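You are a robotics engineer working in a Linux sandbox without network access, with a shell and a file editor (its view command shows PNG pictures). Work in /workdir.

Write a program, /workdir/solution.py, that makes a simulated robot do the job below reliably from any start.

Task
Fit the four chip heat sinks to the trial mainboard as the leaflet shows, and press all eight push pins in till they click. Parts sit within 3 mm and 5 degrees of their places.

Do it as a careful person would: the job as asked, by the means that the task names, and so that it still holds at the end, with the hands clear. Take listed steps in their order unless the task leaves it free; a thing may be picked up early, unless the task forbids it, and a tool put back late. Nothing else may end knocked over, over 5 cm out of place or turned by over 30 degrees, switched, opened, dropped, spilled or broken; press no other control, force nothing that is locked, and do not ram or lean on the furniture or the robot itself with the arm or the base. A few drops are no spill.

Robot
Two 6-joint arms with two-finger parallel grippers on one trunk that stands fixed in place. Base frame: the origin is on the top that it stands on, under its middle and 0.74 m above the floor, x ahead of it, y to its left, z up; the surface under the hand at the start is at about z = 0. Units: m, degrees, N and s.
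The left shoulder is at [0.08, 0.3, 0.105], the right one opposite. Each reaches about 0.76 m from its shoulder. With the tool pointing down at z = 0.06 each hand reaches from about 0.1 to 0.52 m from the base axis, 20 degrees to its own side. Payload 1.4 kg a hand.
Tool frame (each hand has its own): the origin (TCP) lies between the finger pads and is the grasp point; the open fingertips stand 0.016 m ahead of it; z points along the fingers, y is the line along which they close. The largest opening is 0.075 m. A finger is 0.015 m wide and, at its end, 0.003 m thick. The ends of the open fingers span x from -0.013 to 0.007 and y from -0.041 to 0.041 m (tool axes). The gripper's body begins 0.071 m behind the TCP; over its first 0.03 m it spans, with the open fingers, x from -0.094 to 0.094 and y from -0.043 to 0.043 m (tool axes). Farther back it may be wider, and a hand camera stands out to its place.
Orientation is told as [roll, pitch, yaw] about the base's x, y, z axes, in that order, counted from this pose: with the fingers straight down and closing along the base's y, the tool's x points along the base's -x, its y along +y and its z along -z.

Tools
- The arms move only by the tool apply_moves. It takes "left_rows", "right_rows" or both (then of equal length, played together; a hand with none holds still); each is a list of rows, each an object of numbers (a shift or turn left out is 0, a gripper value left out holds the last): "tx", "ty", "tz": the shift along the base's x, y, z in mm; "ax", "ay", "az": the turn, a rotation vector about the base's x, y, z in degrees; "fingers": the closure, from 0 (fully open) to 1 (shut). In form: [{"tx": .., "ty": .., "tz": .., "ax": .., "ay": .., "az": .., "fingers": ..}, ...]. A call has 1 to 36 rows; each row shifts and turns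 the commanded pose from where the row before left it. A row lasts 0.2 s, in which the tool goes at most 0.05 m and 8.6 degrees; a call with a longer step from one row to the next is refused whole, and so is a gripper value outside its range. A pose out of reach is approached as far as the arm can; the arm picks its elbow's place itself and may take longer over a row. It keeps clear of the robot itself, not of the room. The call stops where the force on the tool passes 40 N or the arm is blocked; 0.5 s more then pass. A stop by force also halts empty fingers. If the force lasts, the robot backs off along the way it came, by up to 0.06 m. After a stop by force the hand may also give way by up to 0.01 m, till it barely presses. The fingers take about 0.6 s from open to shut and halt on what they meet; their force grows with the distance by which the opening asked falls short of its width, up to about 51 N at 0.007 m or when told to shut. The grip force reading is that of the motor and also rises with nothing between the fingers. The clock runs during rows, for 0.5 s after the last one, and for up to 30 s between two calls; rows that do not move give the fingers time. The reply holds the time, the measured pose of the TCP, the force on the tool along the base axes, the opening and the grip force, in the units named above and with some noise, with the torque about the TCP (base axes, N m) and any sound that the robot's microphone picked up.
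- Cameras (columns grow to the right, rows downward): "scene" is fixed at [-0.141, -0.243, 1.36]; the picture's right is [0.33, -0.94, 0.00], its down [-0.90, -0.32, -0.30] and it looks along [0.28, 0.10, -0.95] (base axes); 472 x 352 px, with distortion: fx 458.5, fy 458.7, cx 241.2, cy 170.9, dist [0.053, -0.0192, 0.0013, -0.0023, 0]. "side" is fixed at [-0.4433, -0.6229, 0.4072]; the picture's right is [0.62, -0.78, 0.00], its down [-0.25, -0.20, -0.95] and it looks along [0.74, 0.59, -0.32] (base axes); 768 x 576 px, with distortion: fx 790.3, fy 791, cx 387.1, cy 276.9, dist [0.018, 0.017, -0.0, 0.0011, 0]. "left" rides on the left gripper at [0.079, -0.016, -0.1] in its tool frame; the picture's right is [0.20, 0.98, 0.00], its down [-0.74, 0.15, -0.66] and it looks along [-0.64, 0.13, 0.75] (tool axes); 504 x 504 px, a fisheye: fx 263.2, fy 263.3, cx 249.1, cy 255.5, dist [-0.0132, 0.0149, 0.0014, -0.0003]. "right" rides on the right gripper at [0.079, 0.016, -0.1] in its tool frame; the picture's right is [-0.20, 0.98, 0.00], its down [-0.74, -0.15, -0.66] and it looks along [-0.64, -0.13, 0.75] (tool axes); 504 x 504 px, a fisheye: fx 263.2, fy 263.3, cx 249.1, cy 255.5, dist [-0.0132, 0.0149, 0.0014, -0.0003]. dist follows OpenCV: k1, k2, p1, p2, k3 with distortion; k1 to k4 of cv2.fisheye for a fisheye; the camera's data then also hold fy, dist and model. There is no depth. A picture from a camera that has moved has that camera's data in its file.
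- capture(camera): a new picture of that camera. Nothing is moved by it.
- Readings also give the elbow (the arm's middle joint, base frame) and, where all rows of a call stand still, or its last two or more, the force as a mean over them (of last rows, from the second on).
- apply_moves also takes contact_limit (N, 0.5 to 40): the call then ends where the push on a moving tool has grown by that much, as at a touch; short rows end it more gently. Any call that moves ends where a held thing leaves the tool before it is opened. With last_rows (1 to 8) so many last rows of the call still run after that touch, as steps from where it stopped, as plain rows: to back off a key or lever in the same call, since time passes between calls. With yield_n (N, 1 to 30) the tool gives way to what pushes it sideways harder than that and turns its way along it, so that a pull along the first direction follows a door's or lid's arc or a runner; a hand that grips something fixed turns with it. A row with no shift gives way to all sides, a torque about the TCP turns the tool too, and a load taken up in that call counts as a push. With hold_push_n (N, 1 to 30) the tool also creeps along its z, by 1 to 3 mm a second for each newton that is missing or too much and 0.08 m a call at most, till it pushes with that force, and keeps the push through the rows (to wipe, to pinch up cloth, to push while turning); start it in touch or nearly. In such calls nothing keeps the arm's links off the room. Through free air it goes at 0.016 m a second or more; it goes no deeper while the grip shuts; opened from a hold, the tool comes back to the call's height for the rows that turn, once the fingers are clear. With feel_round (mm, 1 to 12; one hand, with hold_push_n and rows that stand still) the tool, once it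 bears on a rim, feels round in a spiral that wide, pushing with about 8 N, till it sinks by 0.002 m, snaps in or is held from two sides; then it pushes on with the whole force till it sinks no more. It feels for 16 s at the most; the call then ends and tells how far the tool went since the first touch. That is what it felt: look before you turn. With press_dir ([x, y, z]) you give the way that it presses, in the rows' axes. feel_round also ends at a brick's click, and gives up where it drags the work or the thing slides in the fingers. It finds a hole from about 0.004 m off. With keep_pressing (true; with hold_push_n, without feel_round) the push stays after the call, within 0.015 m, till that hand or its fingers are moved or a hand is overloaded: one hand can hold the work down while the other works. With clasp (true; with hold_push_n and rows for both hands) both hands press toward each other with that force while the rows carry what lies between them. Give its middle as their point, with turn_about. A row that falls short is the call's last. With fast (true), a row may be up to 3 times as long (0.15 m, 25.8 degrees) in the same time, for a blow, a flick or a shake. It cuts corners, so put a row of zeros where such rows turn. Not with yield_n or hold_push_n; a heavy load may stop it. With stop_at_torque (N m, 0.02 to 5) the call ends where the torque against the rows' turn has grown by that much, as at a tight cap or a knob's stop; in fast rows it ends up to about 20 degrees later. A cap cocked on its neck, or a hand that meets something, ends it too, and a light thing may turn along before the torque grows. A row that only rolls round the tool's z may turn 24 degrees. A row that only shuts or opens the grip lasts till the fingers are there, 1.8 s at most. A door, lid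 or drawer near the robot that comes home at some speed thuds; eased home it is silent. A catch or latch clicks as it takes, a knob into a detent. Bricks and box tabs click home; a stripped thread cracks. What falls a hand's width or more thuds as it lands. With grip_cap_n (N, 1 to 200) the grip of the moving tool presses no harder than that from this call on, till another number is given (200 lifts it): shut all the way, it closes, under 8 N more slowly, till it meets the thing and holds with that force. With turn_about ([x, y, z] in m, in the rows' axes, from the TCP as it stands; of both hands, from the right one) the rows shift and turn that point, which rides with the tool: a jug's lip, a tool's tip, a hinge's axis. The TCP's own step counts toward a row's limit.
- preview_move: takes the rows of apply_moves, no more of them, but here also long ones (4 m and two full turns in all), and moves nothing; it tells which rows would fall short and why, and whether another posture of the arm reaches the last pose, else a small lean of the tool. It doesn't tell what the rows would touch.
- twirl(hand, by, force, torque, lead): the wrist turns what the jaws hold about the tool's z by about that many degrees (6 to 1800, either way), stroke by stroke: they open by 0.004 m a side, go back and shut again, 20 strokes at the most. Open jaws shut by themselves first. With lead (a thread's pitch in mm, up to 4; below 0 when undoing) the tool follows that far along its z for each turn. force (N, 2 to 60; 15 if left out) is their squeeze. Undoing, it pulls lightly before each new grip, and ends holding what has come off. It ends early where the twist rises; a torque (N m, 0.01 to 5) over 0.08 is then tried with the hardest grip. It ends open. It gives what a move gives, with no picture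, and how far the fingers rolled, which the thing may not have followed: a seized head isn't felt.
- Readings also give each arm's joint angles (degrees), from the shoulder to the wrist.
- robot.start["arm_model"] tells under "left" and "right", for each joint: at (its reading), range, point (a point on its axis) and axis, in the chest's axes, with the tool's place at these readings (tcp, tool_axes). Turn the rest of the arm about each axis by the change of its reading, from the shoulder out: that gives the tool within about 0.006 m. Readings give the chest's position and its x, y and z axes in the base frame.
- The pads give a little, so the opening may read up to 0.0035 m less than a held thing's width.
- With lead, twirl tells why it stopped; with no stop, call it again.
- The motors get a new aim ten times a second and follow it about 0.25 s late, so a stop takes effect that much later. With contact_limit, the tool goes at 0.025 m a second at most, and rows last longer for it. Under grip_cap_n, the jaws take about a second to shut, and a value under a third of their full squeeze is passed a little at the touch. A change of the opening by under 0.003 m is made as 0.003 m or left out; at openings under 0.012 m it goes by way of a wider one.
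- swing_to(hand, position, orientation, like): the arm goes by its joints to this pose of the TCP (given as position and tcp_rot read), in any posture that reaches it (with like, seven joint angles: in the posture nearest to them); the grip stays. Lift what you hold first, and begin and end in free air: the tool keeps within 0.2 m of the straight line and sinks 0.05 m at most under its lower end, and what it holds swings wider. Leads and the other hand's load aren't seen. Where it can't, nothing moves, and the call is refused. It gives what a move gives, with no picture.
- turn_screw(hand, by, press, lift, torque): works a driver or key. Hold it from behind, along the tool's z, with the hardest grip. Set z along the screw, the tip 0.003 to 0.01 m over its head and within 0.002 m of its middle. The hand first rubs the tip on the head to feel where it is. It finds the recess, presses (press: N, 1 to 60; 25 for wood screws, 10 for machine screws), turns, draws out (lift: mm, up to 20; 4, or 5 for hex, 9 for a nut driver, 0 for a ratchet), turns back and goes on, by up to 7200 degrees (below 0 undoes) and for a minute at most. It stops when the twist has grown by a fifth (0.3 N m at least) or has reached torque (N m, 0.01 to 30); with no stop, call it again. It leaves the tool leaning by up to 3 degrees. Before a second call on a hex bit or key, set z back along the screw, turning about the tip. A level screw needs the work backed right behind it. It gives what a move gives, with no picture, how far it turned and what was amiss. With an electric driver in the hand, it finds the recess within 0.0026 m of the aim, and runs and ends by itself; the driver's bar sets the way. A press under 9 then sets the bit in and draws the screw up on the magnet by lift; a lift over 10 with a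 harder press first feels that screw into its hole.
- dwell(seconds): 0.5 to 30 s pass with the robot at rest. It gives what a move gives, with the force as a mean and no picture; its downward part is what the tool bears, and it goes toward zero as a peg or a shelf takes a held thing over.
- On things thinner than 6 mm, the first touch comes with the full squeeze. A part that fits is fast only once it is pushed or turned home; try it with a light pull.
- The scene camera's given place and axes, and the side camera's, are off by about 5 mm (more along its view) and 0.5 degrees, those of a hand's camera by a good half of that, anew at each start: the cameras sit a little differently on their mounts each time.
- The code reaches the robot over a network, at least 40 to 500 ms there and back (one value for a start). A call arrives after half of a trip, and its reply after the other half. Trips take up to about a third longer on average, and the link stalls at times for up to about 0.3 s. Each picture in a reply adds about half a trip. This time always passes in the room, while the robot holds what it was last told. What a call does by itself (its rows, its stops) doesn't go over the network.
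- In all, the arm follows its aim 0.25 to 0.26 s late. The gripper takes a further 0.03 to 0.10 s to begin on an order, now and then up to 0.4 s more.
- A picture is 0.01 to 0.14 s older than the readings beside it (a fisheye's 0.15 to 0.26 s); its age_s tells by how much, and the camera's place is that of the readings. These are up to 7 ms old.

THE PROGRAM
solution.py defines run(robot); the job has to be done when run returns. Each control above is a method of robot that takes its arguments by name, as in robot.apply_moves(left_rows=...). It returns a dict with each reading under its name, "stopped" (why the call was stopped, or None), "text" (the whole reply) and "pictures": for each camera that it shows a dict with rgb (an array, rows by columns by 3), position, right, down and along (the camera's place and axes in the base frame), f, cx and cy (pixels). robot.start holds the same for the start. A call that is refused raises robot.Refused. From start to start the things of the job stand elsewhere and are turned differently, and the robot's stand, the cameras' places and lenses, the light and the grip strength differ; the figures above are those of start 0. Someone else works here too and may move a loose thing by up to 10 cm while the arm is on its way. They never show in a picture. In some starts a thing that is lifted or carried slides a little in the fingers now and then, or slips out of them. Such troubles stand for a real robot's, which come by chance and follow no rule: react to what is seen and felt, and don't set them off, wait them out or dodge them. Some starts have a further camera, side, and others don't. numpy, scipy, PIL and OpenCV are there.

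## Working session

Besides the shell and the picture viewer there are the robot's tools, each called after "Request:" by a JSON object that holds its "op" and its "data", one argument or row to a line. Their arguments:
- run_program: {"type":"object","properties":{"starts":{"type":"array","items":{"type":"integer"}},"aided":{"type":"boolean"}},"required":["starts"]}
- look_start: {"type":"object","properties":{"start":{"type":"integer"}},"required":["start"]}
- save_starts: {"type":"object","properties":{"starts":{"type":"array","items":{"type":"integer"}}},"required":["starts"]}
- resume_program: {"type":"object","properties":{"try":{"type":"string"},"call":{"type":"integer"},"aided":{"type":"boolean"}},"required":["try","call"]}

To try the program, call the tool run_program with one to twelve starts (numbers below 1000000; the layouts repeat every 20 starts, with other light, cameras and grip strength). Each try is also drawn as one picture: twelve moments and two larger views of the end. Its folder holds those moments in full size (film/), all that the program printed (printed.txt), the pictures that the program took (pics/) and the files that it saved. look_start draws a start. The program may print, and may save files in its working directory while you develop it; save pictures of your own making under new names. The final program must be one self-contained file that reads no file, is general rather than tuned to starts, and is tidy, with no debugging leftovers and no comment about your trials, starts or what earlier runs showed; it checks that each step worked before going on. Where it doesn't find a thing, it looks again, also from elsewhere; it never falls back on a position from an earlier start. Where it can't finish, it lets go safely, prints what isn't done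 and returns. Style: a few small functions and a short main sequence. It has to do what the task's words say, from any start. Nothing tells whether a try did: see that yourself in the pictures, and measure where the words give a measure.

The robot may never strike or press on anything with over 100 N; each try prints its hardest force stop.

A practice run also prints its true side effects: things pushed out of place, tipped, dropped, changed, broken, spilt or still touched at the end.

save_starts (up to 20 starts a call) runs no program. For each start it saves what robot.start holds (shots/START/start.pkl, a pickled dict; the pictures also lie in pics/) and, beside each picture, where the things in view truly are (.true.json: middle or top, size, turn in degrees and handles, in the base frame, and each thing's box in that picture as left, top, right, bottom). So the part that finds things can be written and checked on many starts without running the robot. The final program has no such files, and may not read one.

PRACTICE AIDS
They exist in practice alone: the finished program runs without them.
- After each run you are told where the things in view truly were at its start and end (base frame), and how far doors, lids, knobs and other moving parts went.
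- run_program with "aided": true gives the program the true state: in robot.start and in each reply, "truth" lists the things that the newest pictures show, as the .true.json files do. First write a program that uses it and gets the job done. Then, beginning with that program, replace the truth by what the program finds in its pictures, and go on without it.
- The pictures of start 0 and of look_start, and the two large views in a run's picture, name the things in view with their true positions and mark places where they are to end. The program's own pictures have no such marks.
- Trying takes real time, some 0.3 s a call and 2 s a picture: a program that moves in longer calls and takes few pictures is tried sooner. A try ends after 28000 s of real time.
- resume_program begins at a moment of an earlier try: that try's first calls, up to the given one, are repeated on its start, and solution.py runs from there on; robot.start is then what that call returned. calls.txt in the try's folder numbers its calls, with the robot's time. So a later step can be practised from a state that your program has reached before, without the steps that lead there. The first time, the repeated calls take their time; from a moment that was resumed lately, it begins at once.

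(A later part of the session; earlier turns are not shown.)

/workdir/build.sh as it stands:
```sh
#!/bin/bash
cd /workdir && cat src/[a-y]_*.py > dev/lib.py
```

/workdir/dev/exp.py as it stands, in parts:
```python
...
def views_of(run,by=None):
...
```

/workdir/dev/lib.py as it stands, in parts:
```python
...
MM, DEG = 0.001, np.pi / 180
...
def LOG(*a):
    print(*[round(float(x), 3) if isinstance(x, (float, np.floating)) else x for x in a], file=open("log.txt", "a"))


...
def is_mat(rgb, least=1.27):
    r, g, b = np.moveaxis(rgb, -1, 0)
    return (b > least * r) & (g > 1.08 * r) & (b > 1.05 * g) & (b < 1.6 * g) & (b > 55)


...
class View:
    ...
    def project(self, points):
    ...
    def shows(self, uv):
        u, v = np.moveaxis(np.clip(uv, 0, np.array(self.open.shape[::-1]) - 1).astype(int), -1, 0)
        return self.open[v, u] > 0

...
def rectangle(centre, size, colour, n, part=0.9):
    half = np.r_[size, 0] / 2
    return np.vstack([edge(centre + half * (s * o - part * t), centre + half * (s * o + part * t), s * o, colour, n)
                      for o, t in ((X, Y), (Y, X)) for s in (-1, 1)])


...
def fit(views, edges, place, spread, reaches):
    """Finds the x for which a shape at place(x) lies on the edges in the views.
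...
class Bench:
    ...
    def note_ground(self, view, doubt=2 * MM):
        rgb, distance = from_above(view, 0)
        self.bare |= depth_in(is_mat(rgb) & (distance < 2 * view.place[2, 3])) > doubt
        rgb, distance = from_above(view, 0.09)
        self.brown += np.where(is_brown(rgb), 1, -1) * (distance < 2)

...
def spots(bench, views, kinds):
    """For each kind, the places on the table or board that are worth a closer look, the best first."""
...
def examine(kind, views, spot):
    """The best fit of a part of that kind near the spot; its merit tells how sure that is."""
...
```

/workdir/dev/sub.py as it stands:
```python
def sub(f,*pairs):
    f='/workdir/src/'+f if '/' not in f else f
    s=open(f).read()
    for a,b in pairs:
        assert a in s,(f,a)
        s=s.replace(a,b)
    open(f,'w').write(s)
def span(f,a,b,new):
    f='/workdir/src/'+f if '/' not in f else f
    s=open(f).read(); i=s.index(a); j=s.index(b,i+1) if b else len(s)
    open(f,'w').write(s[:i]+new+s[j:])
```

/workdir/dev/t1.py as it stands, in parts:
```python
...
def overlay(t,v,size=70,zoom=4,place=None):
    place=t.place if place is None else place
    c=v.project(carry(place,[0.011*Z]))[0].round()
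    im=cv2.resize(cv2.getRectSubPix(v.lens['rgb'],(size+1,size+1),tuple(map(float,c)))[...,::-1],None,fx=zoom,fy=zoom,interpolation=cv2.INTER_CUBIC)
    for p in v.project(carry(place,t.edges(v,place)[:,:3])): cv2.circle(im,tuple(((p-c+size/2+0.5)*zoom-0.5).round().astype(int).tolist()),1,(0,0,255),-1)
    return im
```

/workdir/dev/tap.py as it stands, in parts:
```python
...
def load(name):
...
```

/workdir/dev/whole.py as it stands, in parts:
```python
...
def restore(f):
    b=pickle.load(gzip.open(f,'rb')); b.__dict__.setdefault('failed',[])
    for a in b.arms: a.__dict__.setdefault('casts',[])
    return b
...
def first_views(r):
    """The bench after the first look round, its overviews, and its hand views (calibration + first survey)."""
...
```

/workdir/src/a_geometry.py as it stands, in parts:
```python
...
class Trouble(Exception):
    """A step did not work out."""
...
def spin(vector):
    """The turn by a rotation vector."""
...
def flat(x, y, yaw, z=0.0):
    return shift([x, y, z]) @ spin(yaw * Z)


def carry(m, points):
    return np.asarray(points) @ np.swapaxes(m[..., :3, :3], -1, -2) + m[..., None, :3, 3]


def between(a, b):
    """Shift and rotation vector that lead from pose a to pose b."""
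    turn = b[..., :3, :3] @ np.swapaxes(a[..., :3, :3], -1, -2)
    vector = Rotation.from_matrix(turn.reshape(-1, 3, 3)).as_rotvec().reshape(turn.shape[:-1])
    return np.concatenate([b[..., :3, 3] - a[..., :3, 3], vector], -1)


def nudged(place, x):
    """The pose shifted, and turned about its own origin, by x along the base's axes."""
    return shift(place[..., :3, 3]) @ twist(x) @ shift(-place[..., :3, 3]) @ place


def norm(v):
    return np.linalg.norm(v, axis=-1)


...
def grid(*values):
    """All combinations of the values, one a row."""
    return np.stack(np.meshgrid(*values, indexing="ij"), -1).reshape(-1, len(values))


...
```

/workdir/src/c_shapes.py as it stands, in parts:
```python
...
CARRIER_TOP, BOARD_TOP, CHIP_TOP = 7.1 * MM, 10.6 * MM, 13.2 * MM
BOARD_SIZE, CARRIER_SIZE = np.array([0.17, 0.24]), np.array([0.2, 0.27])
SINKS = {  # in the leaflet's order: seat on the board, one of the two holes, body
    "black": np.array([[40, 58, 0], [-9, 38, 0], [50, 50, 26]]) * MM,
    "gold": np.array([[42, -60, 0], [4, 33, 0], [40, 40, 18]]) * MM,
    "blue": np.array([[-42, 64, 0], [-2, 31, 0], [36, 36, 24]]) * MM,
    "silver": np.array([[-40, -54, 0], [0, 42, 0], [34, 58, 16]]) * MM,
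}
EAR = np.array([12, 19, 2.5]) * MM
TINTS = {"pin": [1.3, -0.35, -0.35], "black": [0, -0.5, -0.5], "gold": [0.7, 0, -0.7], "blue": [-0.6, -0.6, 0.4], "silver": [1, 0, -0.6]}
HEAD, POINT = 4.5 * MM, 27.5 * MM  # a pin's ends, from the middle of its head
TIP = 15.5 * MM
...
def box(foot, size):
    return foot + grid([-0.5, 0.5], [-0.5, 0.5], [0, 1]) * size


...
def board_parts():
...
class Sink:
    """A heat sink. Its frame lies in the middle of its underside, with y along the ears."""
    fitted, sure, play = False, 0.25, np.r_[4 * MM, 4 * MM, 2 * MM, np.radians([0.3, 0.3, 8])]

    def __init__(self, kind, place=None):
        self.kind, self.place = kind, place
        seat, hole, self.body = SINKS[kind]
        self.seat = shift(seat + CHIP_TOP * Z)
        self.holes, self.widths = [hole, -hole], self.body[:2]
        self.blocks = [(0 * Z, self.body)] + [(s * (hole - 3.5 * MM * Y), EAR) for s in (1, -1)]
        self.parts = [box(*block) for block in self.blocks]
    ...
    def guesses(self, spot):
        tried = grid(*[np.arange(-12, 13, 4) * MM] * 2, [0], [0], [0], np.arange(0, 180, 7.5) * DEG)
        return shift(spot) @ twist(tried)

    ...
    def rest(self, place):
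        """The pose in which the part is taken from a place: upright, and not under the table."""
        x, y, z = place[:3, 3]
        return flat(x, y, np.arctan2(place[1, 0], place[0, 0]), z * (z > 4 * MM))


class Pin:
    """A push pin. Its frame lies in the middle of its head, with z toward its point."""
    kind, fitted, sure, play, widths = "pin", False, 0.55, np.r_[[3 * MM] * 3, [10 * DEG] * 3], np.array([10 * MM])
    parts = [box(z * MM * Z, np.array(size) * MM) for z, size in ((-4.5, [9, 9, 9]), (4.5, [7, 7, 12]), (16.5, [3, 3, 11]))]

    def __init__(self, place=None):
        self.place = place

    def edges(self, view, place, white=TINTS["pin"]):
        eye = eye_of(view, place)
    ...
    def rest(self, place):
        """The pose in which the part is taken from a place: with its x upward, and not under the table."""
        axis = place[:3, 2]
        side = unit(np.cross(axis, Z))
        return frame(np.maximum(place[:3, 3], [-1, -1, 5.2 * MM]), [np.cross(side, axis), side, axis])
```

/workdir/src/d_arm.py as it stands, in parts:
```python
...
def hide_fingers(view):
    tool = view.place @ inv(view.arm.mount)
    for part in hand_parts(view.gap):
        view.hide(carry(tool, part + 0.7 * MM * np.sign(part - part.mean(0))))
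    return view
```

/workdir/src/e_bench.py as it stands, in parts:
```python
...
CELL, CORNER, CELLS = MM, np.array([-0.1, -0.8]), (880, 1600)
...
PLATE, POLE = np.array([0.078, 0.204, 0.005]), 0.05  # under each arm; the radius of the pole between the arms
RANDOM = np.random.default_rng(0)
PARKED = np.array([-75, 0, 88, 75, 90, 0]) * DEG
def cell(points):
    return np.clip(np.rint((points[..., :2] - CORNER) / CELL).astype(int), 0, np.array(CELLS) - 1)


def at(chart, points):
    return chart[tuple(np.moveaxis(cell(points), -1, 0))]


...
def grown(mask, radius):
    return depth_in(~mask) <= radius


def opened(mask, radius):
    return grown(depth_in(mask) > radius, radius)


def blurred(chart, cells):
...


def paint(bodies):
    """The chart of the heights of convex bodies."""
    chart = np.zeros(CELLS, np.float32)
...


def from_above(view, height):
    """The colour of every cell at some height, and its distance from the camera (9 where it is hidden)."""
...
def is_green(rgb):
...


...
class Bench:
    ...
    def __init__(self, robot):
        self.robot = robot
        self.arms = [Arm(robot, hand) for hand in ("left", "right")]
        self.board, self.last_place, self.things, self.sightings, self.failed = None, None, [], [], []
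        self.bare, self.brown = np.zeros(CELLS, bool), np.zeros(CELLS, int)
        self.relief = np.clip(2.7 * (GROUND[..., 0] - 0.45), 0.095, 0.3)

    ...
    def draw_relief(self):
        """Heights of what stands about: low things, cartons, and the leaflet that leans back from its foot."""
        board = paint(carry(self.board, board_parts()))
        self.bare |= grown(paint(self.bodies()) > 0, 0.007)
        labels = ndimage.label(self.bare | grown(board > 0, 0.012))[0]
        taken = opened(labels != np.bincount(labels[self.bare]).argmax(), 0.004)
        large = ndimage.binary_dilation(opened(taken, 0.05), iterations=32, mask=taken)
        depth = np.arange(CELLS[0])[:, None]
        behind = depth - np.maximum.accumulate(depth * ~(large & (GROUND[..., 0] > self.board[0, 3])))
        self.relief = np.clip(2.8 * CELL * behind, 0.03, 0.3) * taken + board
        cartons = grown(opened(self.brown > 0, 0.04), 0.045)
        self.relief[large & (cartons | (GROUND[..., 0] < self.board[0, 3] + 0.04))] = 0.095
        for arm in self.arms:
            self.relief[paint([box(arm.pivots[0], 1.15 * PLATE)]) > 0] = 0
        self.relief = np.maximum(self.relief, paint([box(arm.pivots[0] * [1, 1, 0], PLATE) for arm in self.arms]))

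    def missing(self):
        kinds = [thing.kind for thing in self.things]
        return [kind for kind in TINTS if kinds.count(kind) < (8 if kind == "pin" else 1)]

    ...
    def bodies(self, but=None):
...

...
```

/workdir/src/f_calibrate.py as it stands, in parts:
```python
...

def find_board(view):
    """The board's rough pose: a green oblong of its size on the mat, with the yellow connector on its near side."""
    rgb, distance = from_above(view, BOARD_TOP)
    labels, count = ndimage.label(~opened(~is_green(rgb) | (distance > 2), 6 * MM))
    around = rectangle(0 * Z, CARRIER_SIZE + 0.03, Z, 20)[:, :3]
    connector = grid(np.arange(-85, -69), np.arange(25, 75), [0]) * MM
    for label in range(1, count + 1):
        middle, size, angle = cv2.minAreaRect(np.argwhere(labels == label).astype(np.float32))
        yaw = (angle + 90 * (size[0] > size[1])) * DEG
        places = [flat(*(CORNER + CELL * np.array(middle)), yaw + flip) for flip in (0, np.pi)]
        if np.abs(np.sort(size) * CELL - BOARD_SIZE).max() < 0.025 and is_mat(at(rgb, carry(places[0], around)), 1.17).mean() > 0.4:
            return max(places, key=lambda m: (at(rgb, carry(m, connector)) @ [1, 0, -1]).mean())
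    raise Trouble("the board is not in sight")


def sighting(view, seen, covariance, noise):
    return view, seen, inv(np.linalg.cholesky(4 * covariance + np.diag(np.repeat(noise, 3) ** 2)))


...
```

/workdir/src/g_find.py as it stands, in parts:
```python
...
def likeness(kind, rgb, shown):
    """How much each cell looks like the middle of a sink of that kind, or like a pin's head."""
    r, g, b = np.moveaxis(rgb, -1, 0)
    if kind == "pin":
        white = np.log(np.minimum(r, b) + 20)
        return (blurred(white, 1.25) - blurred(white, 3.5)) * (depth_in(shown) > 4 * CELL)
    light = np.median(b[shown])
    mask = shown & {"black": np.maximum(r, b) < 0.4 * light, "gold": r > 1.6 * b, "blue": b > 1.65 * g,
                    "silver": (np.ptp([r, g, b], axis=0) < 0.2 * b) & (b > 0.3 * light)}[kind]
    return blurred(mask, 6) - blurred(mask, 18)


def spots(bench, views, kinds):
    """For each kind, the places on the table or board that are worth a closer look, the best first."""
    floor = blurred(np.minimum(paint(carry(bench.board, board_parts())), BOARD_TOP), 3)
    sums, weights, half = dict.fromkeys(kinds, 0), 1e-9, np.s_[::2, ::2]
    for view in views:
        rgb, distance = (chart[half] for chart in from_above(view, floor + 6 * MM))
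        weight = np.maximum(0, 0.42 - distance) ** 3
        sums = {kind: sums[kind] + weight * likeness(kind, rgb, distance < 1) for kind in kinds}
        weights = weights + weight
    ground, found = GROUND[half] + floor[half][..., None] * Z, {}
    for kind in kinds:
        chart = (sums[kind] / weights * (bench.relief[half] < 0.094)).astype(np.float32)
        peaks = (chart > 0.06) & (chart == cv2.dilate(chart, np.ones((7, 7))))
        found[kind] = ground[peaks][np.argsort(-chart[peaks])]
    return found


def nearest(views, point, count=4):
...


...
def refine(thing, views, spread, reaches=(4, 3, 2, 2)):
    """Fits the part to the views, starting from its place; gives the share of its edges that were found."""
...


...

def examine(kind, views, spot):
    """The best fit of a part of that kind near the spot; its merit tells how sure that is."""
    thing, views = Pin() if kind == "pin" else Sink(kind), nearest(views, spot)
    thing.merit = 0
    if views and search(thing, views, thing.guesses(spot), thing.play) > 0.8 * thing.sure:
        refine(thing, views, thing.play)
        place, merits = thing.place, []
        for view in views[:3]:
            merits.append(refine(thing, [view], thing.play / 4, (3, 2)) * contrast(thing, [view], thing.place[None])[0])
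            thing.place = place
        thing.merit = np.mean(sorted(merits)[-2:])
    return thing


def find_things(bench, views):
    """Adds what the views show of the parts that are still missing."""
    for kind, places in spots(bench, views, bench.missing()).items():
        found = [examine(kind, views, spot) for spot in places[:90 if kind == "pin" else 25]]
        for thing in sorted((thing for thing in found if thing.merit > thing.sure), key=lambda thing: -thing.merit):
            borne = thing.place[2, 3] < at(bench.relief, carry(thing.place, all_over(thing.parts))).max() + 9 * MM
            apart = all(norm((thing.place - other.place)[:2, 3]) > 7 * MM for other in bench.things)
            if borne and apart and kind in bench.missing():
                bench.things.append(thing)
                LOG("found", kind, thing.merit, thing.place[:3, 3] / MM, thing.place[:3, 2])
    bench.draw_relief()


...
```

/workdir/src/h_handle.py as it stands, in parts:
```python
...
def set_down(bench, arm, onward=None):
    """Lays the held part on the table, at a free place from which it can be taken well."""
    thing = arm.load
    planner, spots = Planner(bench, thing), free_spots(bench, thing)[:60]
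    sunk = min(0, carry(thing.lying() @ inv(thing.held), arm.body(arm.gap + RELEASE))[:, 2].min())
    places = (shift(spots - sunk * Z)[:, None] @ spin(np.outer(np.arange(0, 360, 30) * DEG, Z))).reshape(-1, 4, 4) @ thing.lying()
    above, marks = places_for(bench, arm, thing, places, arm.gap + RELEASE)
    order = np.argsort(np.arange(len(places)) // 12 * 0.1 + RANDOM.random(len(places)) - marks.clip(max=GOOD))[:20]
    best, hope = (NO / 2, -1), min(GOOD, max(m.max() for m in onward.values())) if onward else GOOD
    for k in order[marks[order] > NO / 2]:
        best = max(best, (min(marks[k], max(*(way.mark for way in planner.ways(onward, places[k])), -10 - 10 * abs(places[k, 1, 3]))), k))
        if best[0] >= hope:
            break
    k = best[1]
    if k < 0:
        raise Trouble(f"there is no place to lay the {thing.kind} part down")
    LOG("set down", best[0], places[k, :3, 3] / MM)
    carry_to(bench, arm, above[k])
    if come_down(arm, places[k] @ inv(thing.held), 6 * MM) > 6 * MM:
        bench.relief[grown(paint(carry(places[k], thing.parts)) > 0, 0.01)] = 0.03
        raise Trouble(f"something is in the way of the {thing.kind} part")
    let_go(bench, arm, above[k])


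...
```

View /workdir/o.png

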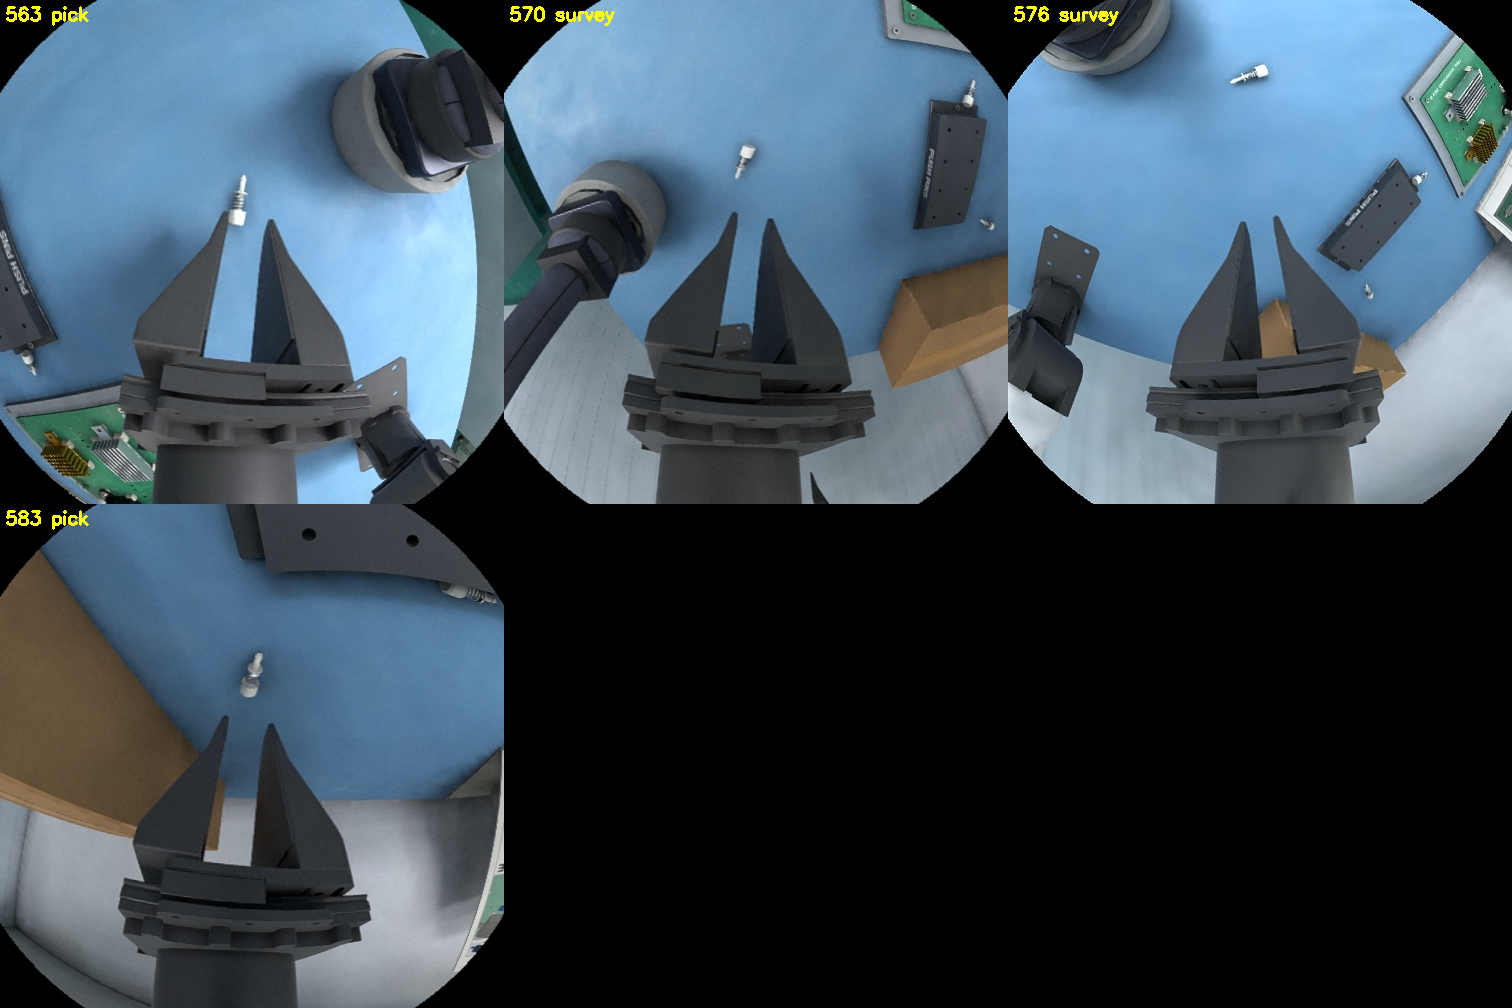

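```bash
cd /workdir && cat > dev/t22.py <<'E'
import sys; sys.path+=['/workdir/dev','/workdir']
from whole import *; from t1 import *
b=restore('/workdir/runs/052_start46/ck_563.gz')
vs=[hide_fingers(v) for v in views_of('/workdir/runs/052_start46') if 565<v.r['n']<578]
print([v.r['hand'] for v in vs])
sp=spots(b,vs,['pin'])['pin']; print(len(sp),sp[:4]/MM, at(b.relief,np.array([0.135,0.03,0])))
ims=[]
for s in sp[:90]:
    t=examine('pin',vs,s)
    if t.merit>0.3 or norm(s-[0.135,0.03,0])<0.03:
        print(s/MM,t.merit,t.place[:3,3]/MM,t.place[:3,2]); ims.append(np.hstack([overlay(t,v) for v in vs]))
cv2.imwrite('o.png',np.vstack(ims[:4]))
E
python dev/t22.py
```

```text
['left', 'right']
98 [[380.  176.   10.6]
 [378.  210.   10.6]
 [356.   72.    0. ]
 [300.  172.   10.6]] 0.0
[380.  176.   10.6] 0.5961121231565633 [380.79 176.22  16.88] [-0.28  0.92  0.28]
[378.  210.   10.6] 0.5569987795485453 [380.02 210.11  16.62] [-0.2  -0.95  0.25]
[356.  72.   0.] 0.5951379657135947 [357.53  73.52   4.29] [ 0.53  0.8  -0.27]
[300.  172.   10.6] 0.34946049185679934 [301.14 170.86  18.19] [ 0.46  0.7  -0.54]
[134.  32.   0.] 0.822603491860985 [133.9   31.01  10.03] [-0.47 -0.83 -0.31]
[318.  156.   10.6] 0.4080326045575824 [319.86 158.03  17.1 ] [ 0.39  0.7  -0.6 ]
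[312.  14.   0.] 0.3362283376340228 [305.52  15.31  11.7 ] [ 0.49 -0.74 -0.46]
[410.  168.   10.6] 0.5483245352652975 [411.94 168.71  22.31] [ 0.83  0.39 -0.4 ]
[452. -90.   0.] 0.5475807048603785 [446.41 -88.08   7.59] [-0.92  0.39 -0.05]
[386.  158.   10.6] 0.3775812542181939 [388.64 157.66  21.91] [ 0.88  0.17 -0.43]
[122.  12.   0.] 0.12103203700821455 [122.15  15.14   0.8 ] [0.69 0.66 0.29]
[282.   156.    10.55] 0.30183905775089226 [281.81 158.79  16.05] [ 0.26  0.92 -0.3 ]
[336.  170.   10.6] 0.3769519706902446 [338.75 172.16  15.68] [ 0.71  0.49 -0.51]
```

```bash
cd /workdir && cat > dev/t23.py <<'E'
import sys; sys.path+=['/workdir/dev','/workdir']
from whole import *; from t1 import *
b,ov,vs=first_views('052_start46')
c=np.array([0.352,0.0,0])
vs=sorted([v for v in vs if v.shows(v.project(c+grid([-.03,.03],[-.06,.06],[0]))).all()],key=lambda v:norm(v.place[:3,3]-c))[:6]
ims=[]
for v in vs:
    print(v.place[:3,3]/MM)
    uv=v.project(c+0.01*Z).round()
    im=cv2.getRectSubPix(v.lens['rgb'],(201,201),tuple(map(float,uv)))[...,::-1]
    ims.append(cv2.resize((255*(im/255)**0.6).astype(np.uint8),None,fx=2.5,fy=2.5,interpolation=cv2.INTER_CUBIC))
ims+=[0*ims[0]]*(6-len(ims))
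cv2.imwrite('o.png',np.vstack([np.hstack(ims[:3]),np.hstack(ims[3:])]))
E
python dev/t23.py
```

```text
[186.93  65.5  213.69]
[376.06  -5.62 286.4 ]
[202.08 204.11 153.94]
[374.1  235.2  218.17]
[313.3  277.95 195.88]
[277.88 270.8  277.36]
```

View /workdir/o.png

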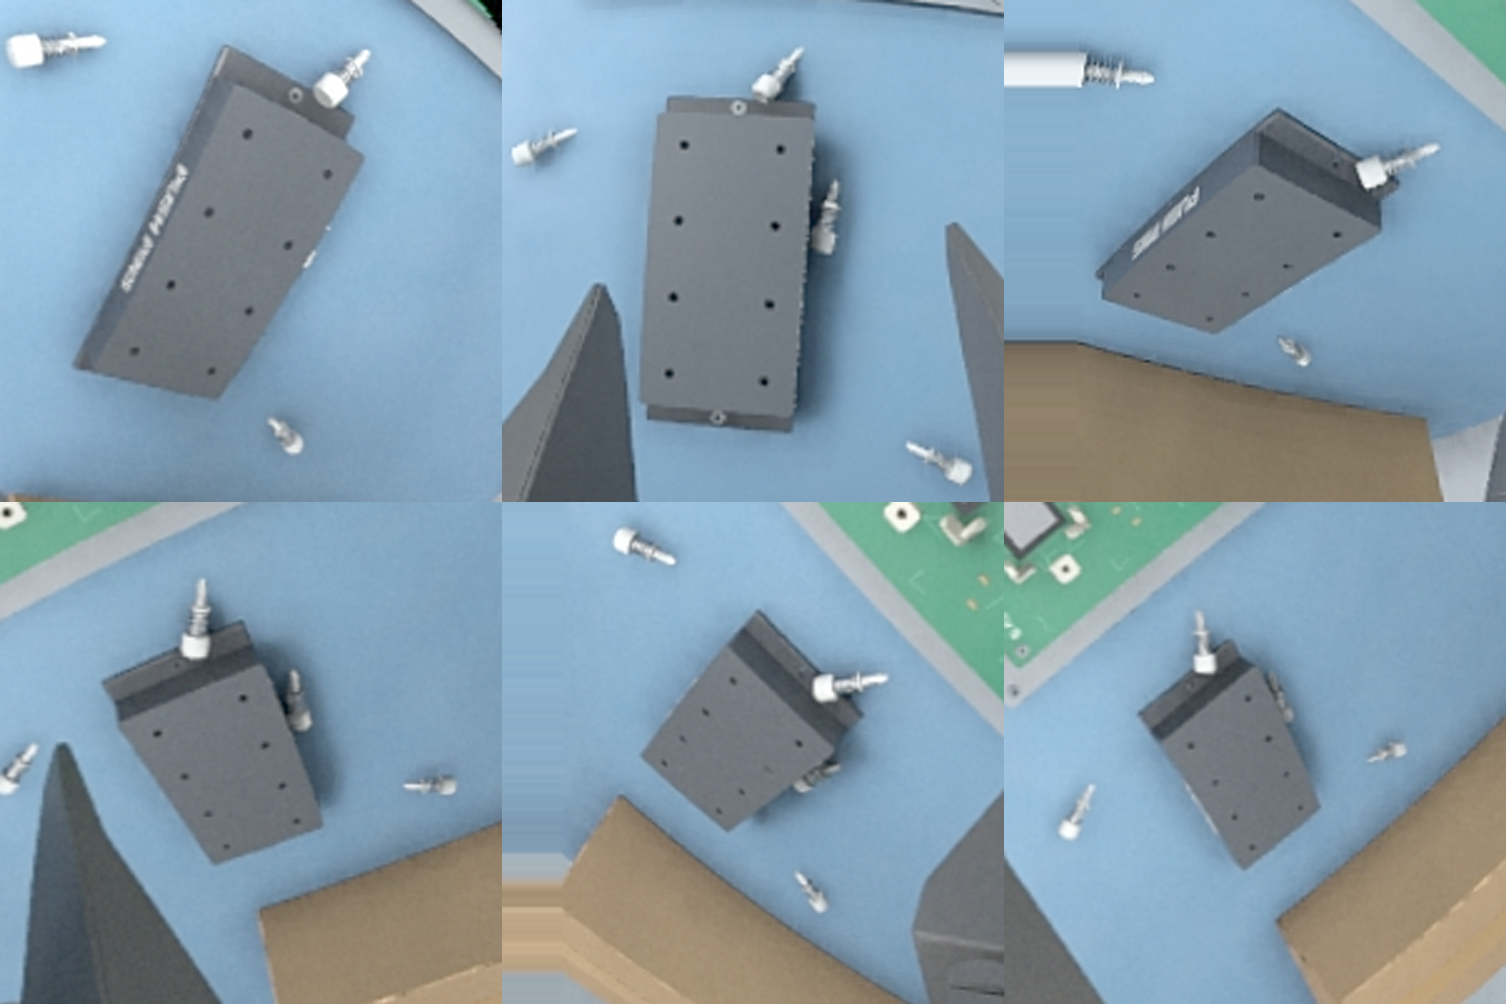

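```bash
cd /workdir && cat > dev/t24.py <<'E'
import sys; sys.path+=['/workdir/dev','/workdir']
from whole import *; from t1 import *
from scipy.optimize import least_squares
b,ov,vs=first_views('052_start46')
c=np.array([0.352,0.0,0])
vs=sorted([v for v in vs if v.shows(v.project(c+grid([-.03,.03],[-.06,.06],[0]))).all()],key=lambda v:norm(v.place[:3,3]-c))[:6]
def px(k,x,y):
    uv=vs[k].project(c+0.01*Z).round(); return uv+(np.array([x-502.5*(k%3),y-502.5*(k//3)])+0.5)/2.5-0.5-100
# (view, pixel, sx, sy, top?) 
obs=[(0,234,82,-1,1,1),(0,363,155,1,1,1),(0,218,398,1,-1,1),(0,224,44,-1,1,0),(0,353,115,1,1,0),(0,74,366,-1,-1,0),
     (1,659,113,-1,1,1),(1,639,403,-1,-1,1),(1,666,97,-1,1,0),(1,816,104,1,1,0),(1,647,419,-1,-1,0),(1,792,432,1,-1,0),
     (2,1258,166,-1,1,1),(2,1381,229,1,1,1),(2,1216,333,1,-1,1),(2,1102,296,-1,-1,1),(2,1278,109,-1,1,0),
     (3,119,722,-1,1,1),(3,215,864,-1,-1,1),(3,321,826,1,-1,1),(3,102,682,-1,1,0),(3,242,621,1,1,0),
     (4,642,755,-1,-1+2,1)][:-1]
def res(x):
    m=flat(x[0],x[1],x[2]); o=[]
    for k,u,v,sx,sy,top in obs:
        p=[sx*x[3]/2,sy*(x[4] if top else x[6])/2,x[5] if top else x[7]]
        o+=list(vs[k].project(carry(m,[p]))[0]-px(k,u,v))
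    return np.array(o)
r=least_squares(res,[0.352,0,0,0.056,0.112,0.02,0.13,0.002],loss='soft_l1'); print(r.x*1000,r.fun.std(),r.fun)
E
python dev/t24.py
```

```text
[340.88  -5.43   0.52  64.73 123.11  17.58 145.23   1.87] 0.5309865926019784 [ 0.5   0.75  0.6   0.06 -0.44  0.28  0.84 -0.13  0.28  0.1  -0.18 -0.09 -0.1   0.25  0.51 -0.4   1.12  0.37 -0.74 -0.02  0.43 -0.07 -0.68 -0.1  -1.34 -1.55  0.76 -0.28
 -0.13 -0.29 -0.2   0.21 -0.11 -0.26 -0.54  0.64 -0.34  0.17  1.   -0.21  0.01  0.16 -0.    0.06]
```

```bash
cd /workdir && python - <<'E'
import sys; sys.path.insert(0,'dev')
from sub import *
sub('c_shapes.py',('''TINTS = {"pin": [1.3, -0.35, -0.35], "black": [0, -0.5, -0.5], "gold": [0.7, 0, -0.7], "blue": [-0.6, -0.6, 0.4], "silver": [1, 0, -0.6]}''',
'''TINTS = {"pin": [1.3, -0.35, -0.35], "black": [0, -0.5, -0.5], "gold": [0.7, 0, -0.7], "blue": [-0.6, -0.6, 0.4],
         "silver": [1, 0, -0.6], "rack": [0.4, -0.3, -0.7]}  # how each differs from the mat'''),
('''        tried = grid(*[np.arange(-12, 13, 4) * MM] * 2, [0], [0], [0], np.arange(0, 180, 7.5) * DEG)
''','''        tried = grid(*[np.arange(-self.roam, self.roam + 1, 4) * MM] * 2, [0], [0], [0], np.arange(0, 180, 7.5) * DEG)
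'''),
('''    fitted, sure, play = False, 0.25, np.r_''','''    fitted, sure, roam, play = False, 0.25, 12, np.r_'''),
('''class Pin:
''','''class Rack(Sink):
    """The empty rack for pins that is screwed to the table; like a sink, it is a block with flat ears."""
    kind, roam, holes, body = "rack", 24, [], np.array([64, 123, 18]) * MM
    blocks = [(0 * Z, body), (0 * Z, np.array([64, 145, 2]) * MM)]
    parts, play = [box(*block) for block in blocks], Sink.play * [1, 1, 0.5, 1, 1, 0.5]

    def __init__(self):
        self.place = None


class Pin:
'''))
sub('e_bench.py',('for kind in TINTS if kinds','for kind in ["pin", *SINKS] if kinds'),
('''        self.board, self.last_place, self.things, self.sightings, self.failed = None, None, [], [], []''','''        self.board, self.last_place = None, None
        self.things, self.rack, self.sightings, self.failed = [], [], [], []'''),
('''        board = paint(carry(self.board, board_parts()))
        self.bare''','''        fixed = paint([*carry(self.board, board_parts()), *self.rack])
        self.bare'''),('grown(board > 0, 0.012)','grown(fixed > 0, 0.012)'),('* taken + board','* taken + fixed'))
sub('g_find.py',('''                    "silver": (np.ptp([r, g, b], axis=0) < 0.2 * b) & (b > 0.3 * light)}[kind]
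    return blurred(mask, 6) - blurred(mask, 18)''','''                    "silver": grey & (b > 0.3 * light), "rack": grey & (b < 0.7 * light)}[kind]
    size = 15 if kind == "rack" else 6
    return blurred(mask, size) - blurred(mask, 3 * size)'''),
('''    light = np.median(b[shown])
''','''    light, grey = np.median(b[shown]), np.ptp([r, g, b], axis=0) < (0.3 if kind == "rack" else 0.2) * b
'''),
('''blurred(np.minimum(paint(carry(bench.board, board_parts())), BOARD_TOP), 3)''','''blurred(paint([*carry(bench.board, board_parts()[:2]), *bench.rack]), 3)'''),
('''def examine(kind, views, spot):
    """The best fit of a part of that kind near the spot; its merit tells how sure that is."""
    thing, views = Pin() if kind == "pin" else Sink(kind), nearest(views, spot)
    thing.merit = 0
''','''def examine(thing, views, spot):
    """Fits the part to what lies near the spot; its merit tells how sure that is."""
    views, thing.merit = nearest(views, spot), 0
'''),
('''def find_things(bench, views):''','''def find_rack(bench, views):
    for spot in spots(bench, views, ["rack"])["rack"][:8]:
        rack = examine(Rack(), views, spot)
        LOG("rack", spot / MM, rack.merit, None if rack.place is None else between(np.eye(4), rack.place) / np.repeat([MM, DEG], 3))
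        if rack.merit > 9.35:
            bench.rack = carry(rack.rest(rack.place), rack.parts)
            return bench.draw_relief()


def find_things(bench, views):'''),
('examine(kind, views, spot) for','examine(Pin() if kind == "pin" else Sink(kind), views, spot) for'))
sub('/workdir/dev/whole.py',("b.__dict__.setdefault('failed',[])","b.__dict__.setdefault('failed',[]); b.__dict__.setdefault('rack',[])"))
E
./build.sh; cat > dev/t25.py <<'E'
import sys; sys.path+=['/workdir/dev','/workdir']
from whole import *; from t1 import *
def L(*a):
    if a[2]>0.1: print('   ',*a)
lib.LOG=L
for r in sys.argv[1:]:
    print(r)
    b,ov,vs=first_views(r); t=time.time(); lib.find_rack(b,vs); print(round(time.time()-t))
E
python dev/t25.py 052_start46 052_start43 047_start44 047_start45 042_start21 042_start27 036_start0; python - <<'E'
import json,glob
for s in range(20):
    d={}
    for f in glob.glob(f'/workdir/shots/{s}/pics/*.true.json'):
        j=json.load(open(f)); j=j['things'] if isinstance(j,dict) else j
        for t in j:
            if 'pin' in t['name']: d[tuple(round(x*1000) for x in t.get('centre',t.get('middle')))]=1
    print(s,len(d),[k for k in d if k[2]>4])
E
```

```text
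052_start46
5
052_start43
    rack [ 290. -378.    0.] 0.15509468019272304 [ 300.03 -357.2     2.48    0.      0.87 -179.74]
    rack [ 276. -366.    0.] 0.24182199604318322 [ 285.7  -356.21    2.49   -0.47   -0.29   -0.68]
    rack [  54. -274.    0.] 0.11596241810424121 [  62.01 -269.4     2.09   -0.35   -0.26   -1.04]
5
047_start44
    rack [ 286. -118.    0.] 0.1939889859953816 [ 295.94 -109.25    2.13   -0.13    0.04   -0.16]
5
047_start45
5
042_start21
    rack [ 344. -208.    0.] 0.10081745126835247 [ 347.95 -213.76   -3.28    0.1     0.49  169.05]
    rack [  54. -296.    0.] 0.15756465566852698 [  63.13 -273.17   -0.3    -0.2     0.44    0.46]
    rack [ 64. 282.   0.] 0.12652009400912018 [ 64.5  274.78  -0.71   0.16   0.2    0.67]
5
042_start27
    rack [  54. -312.    0.] 0.12099657837976531 [  41.69 -325.32    2.07    0.39    0.02  149.1 ]
    rack [ 292. -140.    0.] 0.15601158476217925 [ 294.45 -162.2     0.44   -0.1     0.54  171.85]
    rack [ 280. -148.    0.] 0.32737005450019097 [ 286.95 -162.23    1.17    0.03   -0.3    -0.93]
6
036_start0
    rack [ 342. -314.    0.] 0.31726439355473246 [ 335.12 -310.97    0.69   -0.1    -0.26   -0.59]
    rack [ 340. -326.    0.] 0.3169225774676895 [ 335.11 -310.98    0.7    -0.13   -0.1    -0.58]
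    rack [ 340. -300.    0.] 0.28740738032524804 [ 334.83 -310.74    1.13   -0.14   -0.28   -0.88]
    rack [  58. -310.    0.] 0.13119021687905555 [  58.52 -329.      0.92    0.46    0.17    0.37]
    rack [ 322. -296.    0.] 0.28294826227888353 [ 335.09 -311.01    0.81   -0.      0.01   -0.94]
    rack [ 54. 300.   0.] 0.11530473572002553 [ 66.87 274.34   1.56  -0.68  -1.3  179.99]
6
0 8 [(268, -121, 11), (452, -29, 11)]
1 8 []
2 7 []
3 8 [(343, -110, 15)]
4 8 [(299, -193, 5), (292, 12, 10)]
5 8 [(460, 185, 11)]
6 8 [(357, 75, 5)]
7 8 [(403, 94, 11), (324, -44, 7)]
8 7 [(372, 44, 15)]
9 8 [(436, -142, 7)]
10 8 [(467, 11, 8), (283, -23, 15)]
11 8 []
12 8 [(419, -392, 7)]
13 8 [(257, -122, 10), (390, -182, 11)]
14 8 [(388, -192, 8), (257, -87, 10)]
15 8 [(270, 41, 12)]
16 8 []
17 8 [(313, -30, 15), (356, -27, 18)]
18 8 [(268, 90, 11)]
19 8 [(306, -175, 11)]
```

```bash
cd /workdir && python - <<'E'
import sys; sys.path.insert(0,'dev')
from sub import *
sub('c_shapes.py',('''np.arange(-self.roam, self.roam + 1, 4)''','np.arange(-12, 13, 4)'),
('fitted, sure, roam, play = False, 0.25, 12, np.r_','fitted, sure, play = False, 0.25, np.r_'))
span('c_shapes.py','class Rack(Sink):','class Pin:','''class Rack(Sink):
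    """The empty rack for pins that is screwed to the table; like a sink, it is a block with flat ears."""
    kind, holes, body = "rack", [], np.array([64, 123, 18]) * MM
    blocks = [(0 * Z, body), (0 * Z, np.array([64, 145, 2]) * MM)]
    parts = [box(*block) for block in blocks]

    def __init__(self, place):
        self.place = place


''')
span('f_calibrate.py','def find_board(view):','def sighting(','''def oblongs(mask, size):
    """The poses of those patches in a chart that are about so wide and long."""
    labels, count = ndimage.label(mask)
    for label in range(1, count + 1):
        middle, sides, angle = cv2.minAreaRect(np.argwhere(labels == label).astype(np.float32))
        if np.abs(np.sort(sides) * CELL - size).max() < 0.025:
            yield flat(*(CORNER + CELL * np.array(middle)), (angle + 90 * (sides[0] > sides[1])) * DEG)


def find_board(view):
    """The board's rough pose: a green oblong on the mat, with the yellow connector on its near side."""
    rgb, distance = from_above(view, BOARD_TOP)
    around = rectangle(0 * Z, CARRIER_SIZE + 0.03, Z, 20)[:, :3]
    connector = grid(np.arange(-85, -69), np.arange(25, 75), [0]) * MM
    for place in oblongs(~opened(~is_green(rgb) | (distance > 2), 6 * MM), BOARD_SIZE):
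        if is_mat(at(rgb, carry(place, around)), 1.17).mean() > 0.4:
            return max(place, place @ spin(np.pi * Z), key=lambda m: (at(rgb, carry(m, connector)) @ [1, 0, -1]).mean())
    raise Trouble("the board is not in sight")


''')
sub('g_find.py',('''                    "silver": grey & (b > 0.3 * light), "rack": grey & (b < 0.7 * light)}[kind]
    size = 15 if kind == "rack" else 6
    return blurred(mask, size) - blurred(mask, 3 * size)''','''                    "silver": (np.ptp([r, g, b], axis=0) < 0.2 * b) & (b > 0.3 * light)}[kind]
    return blurred(mask, 6) - blurred(mask, 18)'''),
('''    light, grey = np.median(b[shown]), np.ptp([r, g, b], axis=0) < (0.3 if kind == "rack" else 0.2) * b
''','''    light = np.median(b[shown])
'''))
span('g_find.py','def find_rack(','def find_things(','''def find_rack(bench, views):
    """Pins may lie close against their rack, so its walls have to be known exactly."""
    for place in oblongs(opened(np.isclose(bench.relief, LOW), 0.025), [0.075, 0.15]):
        rack, near = Rack(place), nearest(views, place[:3, 3], 6)
        share = near and refine(rack, near, np.r_[8 * MM, 8 * MM, MM, 0.1 * DEG, 0.1 * DEG, 5 * DEG], (14, 9, 5, 3, 2))
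        LOG("rack", share, place[:2, 3] / MM, between(np.eye(4), rack.place) / np.repeat([MM, DEG], 3))
        if share > 0.5:
            bench.rack = carry(rack.rest(rack.place), rack.parts)
            bench.draw_relief()


''')
sub('e_bench.py',('np.clip(2.8 * CELL * behind, 0.03, 0.3)','np.clip(2.8 * CELL * behind, LOW, 0.3)'),
('RANDOM = ','LOW = 0.03  # the height that is allowed for small things of unknown shape\nRANDOM = '))
sub('h_handle.py',('> 0, 0.01)] = 0.03','> 0, 0.01)] = LOW'))
E
./build.sh; cat > dev/t25.py <<'E'
import sys; sys.path+=['/workdir/dev','/workdir']
from whole import *; from t1 import *
lib.LOG=lambda *a: print('   ',*a)
ims=[]
for r in sys.argv[1:]:
    print(r)
    b,ov,vs=first_views(r); c=cell(b.board[:3,3]+[-0.02,-0.26,0])
    show=lambda:cv2.applyColorMap((np.sqrt(np.clip(np.maximum(b.relief,paint(b.bodies()))/0.1,0,1))*255).astype(np.uint8),cv2.COLORMAP_JET)[c[0]-90:c[0]+90,c[1]-130:c[1]+130][::-1,::-1]
    a=show(); lib.find_rack(b,vs); ims.append(np.vstack([a,show()]))
ims+=[0*ims[0]]*(-len(ims)%5)
cv2.imwrite('o.png',np.vstack([np.hstack(ims[k:k+5]) for k in range(0,len(ims),5)]))
E
sed -i "s/b.__dict__.setdefault('rack',\[\])/b.__dict__.setdefault('rack',[]); b.__dict__.setdefault('brown',np.zeros(CELLS,int))/" dev/whole.py
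python dev/t25.py 052_start46 052_start43 047_start44 047_start45 042_start21 042_start27 036_start0 042_start24 042_start25 042_start26
```

```text
052_start46
    rack 0.4337899543378995 [343.2   -7.76] [340.5   -5.62   1.32   0.01  -0.04   0.16]
052_start43
    rack 0.3983050847457627 [ 286.94 -359.22] [ 287.34 -356.2     1.65   -0.13    0.01   -0.23]
047_start44
    rack 0.41545893719806765 [ 287.7  -106.25] [ 286.48 -109.25    1.67   -0.02   -0.02    0.82]
047_start45
    rack 0.42410714285714285 [ 345.13 -160.57] [ 342.98 -158.61    1.41   -0.03    0.     -0.42]
042_start21
    rack 0.25196850393700787 [ 55.23 318.15] [ 60.97 329.68   2.2   -0.04  -0.01   0.23]
    rack 0.47641509433962265 [ 345.5 -212. ] [ 340.03 -206.98    0.99   -0.03   -0.09  179.65]
042_start27
036_start0
    rack 0.672 [ 342.75 -315.71] [ 335.3  -310.95    0.56    0.02   -0.02   -0.58]
042_start24
042_start25
042_start26
```

View /workdir/o.png

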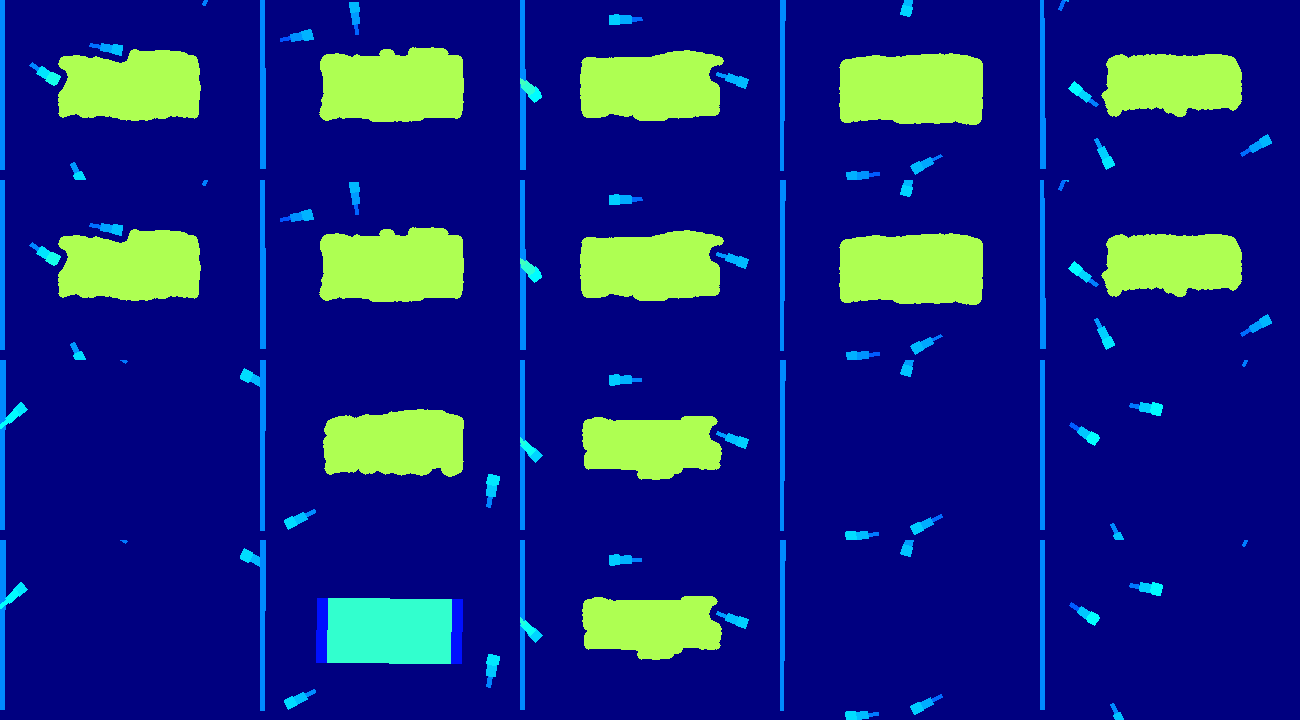

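```bash
cd /workdir && python - <<'E'
import sys; sys.path.insert(0,'dev')
from sub import *
sub('g_find.py',('LOW), 0.025), [0.075, 0.15])','LOW), 0.016), [0.07, 0.148])'))
E
./build.sh; cat > dev/t25.py <<'E'
import sys; sys.path+=['/workdir/dev','/workdir']
from whole import *; from t1 import *
lib.LOG=lambda *a: print('   ',*a)
ims=[]
for r in sys.argv[1:]:
    print(r)
    b,ov,vs=first_views(r); c=cell(b.board[:3,3]+[-0.02,-0.26,0])
    b.bare[:]=False; b.brown[:]=0; th,b.things=b.things,[]
    for v in ov: b.note_ground(v,8*MM)
    for v in vs: b.note_ground(v)
    b.draw_relief()
    lib.find_rack(b,vs)
    for place in oblongs(opened(np.isclose(b.relief, LOW), 0.016), [0.07, 0.148]):
        rack,near=Rack(place),nearest(vs,place[:3,3],6)
        refine(rack, near, np.r_[8 * MM, 8 * MM, 0.1*MM, 0.1 * DEG, 0.1 * DEG, 5 * DEG], (14, 9, 5, 3, 2))
        p0=rack.place; x,sh,_=fit(near,rack.edges,lambda x:nudged(p0,np.r_[x[:2],0,0,0,x[2]])@np.diag([*(1+x[3:]),1]),[2*MM,2*MM,DEG,.05,.05,.1],(3,2,2))
        print('    dims',sh,(1+x[3:])*rack.body/MM)
        if len(ims)<6: ims.append(overlay(rack,near[0],220,2))
ims+=[0*ims[0]]*(-len(ims)%3)
cv2.imwrite('o.png',np.vstack([np.hstack(ims[k:k+3]) for k in range(0,len(ims),3)]))
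E
python dev/t25.py 052_start46 052_start43 047_start44 047_start45 042_start21 042_start27 042_start24 042_start25 042_start26
```

```text
052_start46
    rack 0.4292237442922374 [347.89  -3.91] [ 340.5    -5.6     1.32    0.06    0.01 -179.88]
    dims 0.4931506849315068 [ 66.92 123.38  17.66]
052_start43
    rack 0.4 [ 288.17 -358.27] [ 287.28 -356.19    1.65   -0.13    0.01   -0.22]
    dims 0.592274678111588 [ 68.06 124.87  16.31]
047_start44
    rack 0.4057971014492754 [ 289.79 -111.39] [ 286.4  -109.24    1.61    0.02   -0.03 -179.34]
    dims 0.5314009661835749 [ 68.2  124.83  17.48]
047_start45
    rack 0.4439461883408072 [ 346.  -160.5] [ 342.96 -158.61    1.38    0.      0.04  179.59]
    dims 0.5246636771300448 [ 65.45 124.09  18.06]
042_start21
    rack 0.4716981132075472 [ 344.5 -208. ] [ 340.01 -206.98    1.     -0.03   -0.09  179.65]
    dims 0.6056338028169014 [ 66.46 123.69  17.51]
042_start27
    rack 0.5714285714285714 [ 289.67 -163.9 ] [ 287.01 -162.47    0.5    -0.03   -0.02  179.35]
042_start24
    rack 0.4027777777777778 [ 281.77 -114.56] [ 281.4  -112.32    1.44    0.07   -0.02   -0.23]
    dims 0.5023474178403756 [ 66.81 124.09  18.24]
042_start25
    rack 0.5338645418326693 [ 340.1  -166.05] [ 338.95 -164.48    1.29   -0.01   -0.04   -0.83]
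042_start26
    rack 0.4723404255319149 [349.68  -5.67] [342.87  -6.44   1.78  -0.03  -0.07 179.72]
    dims 0.4872881355932203 [ 66.97 123.78  17.8 ]
```

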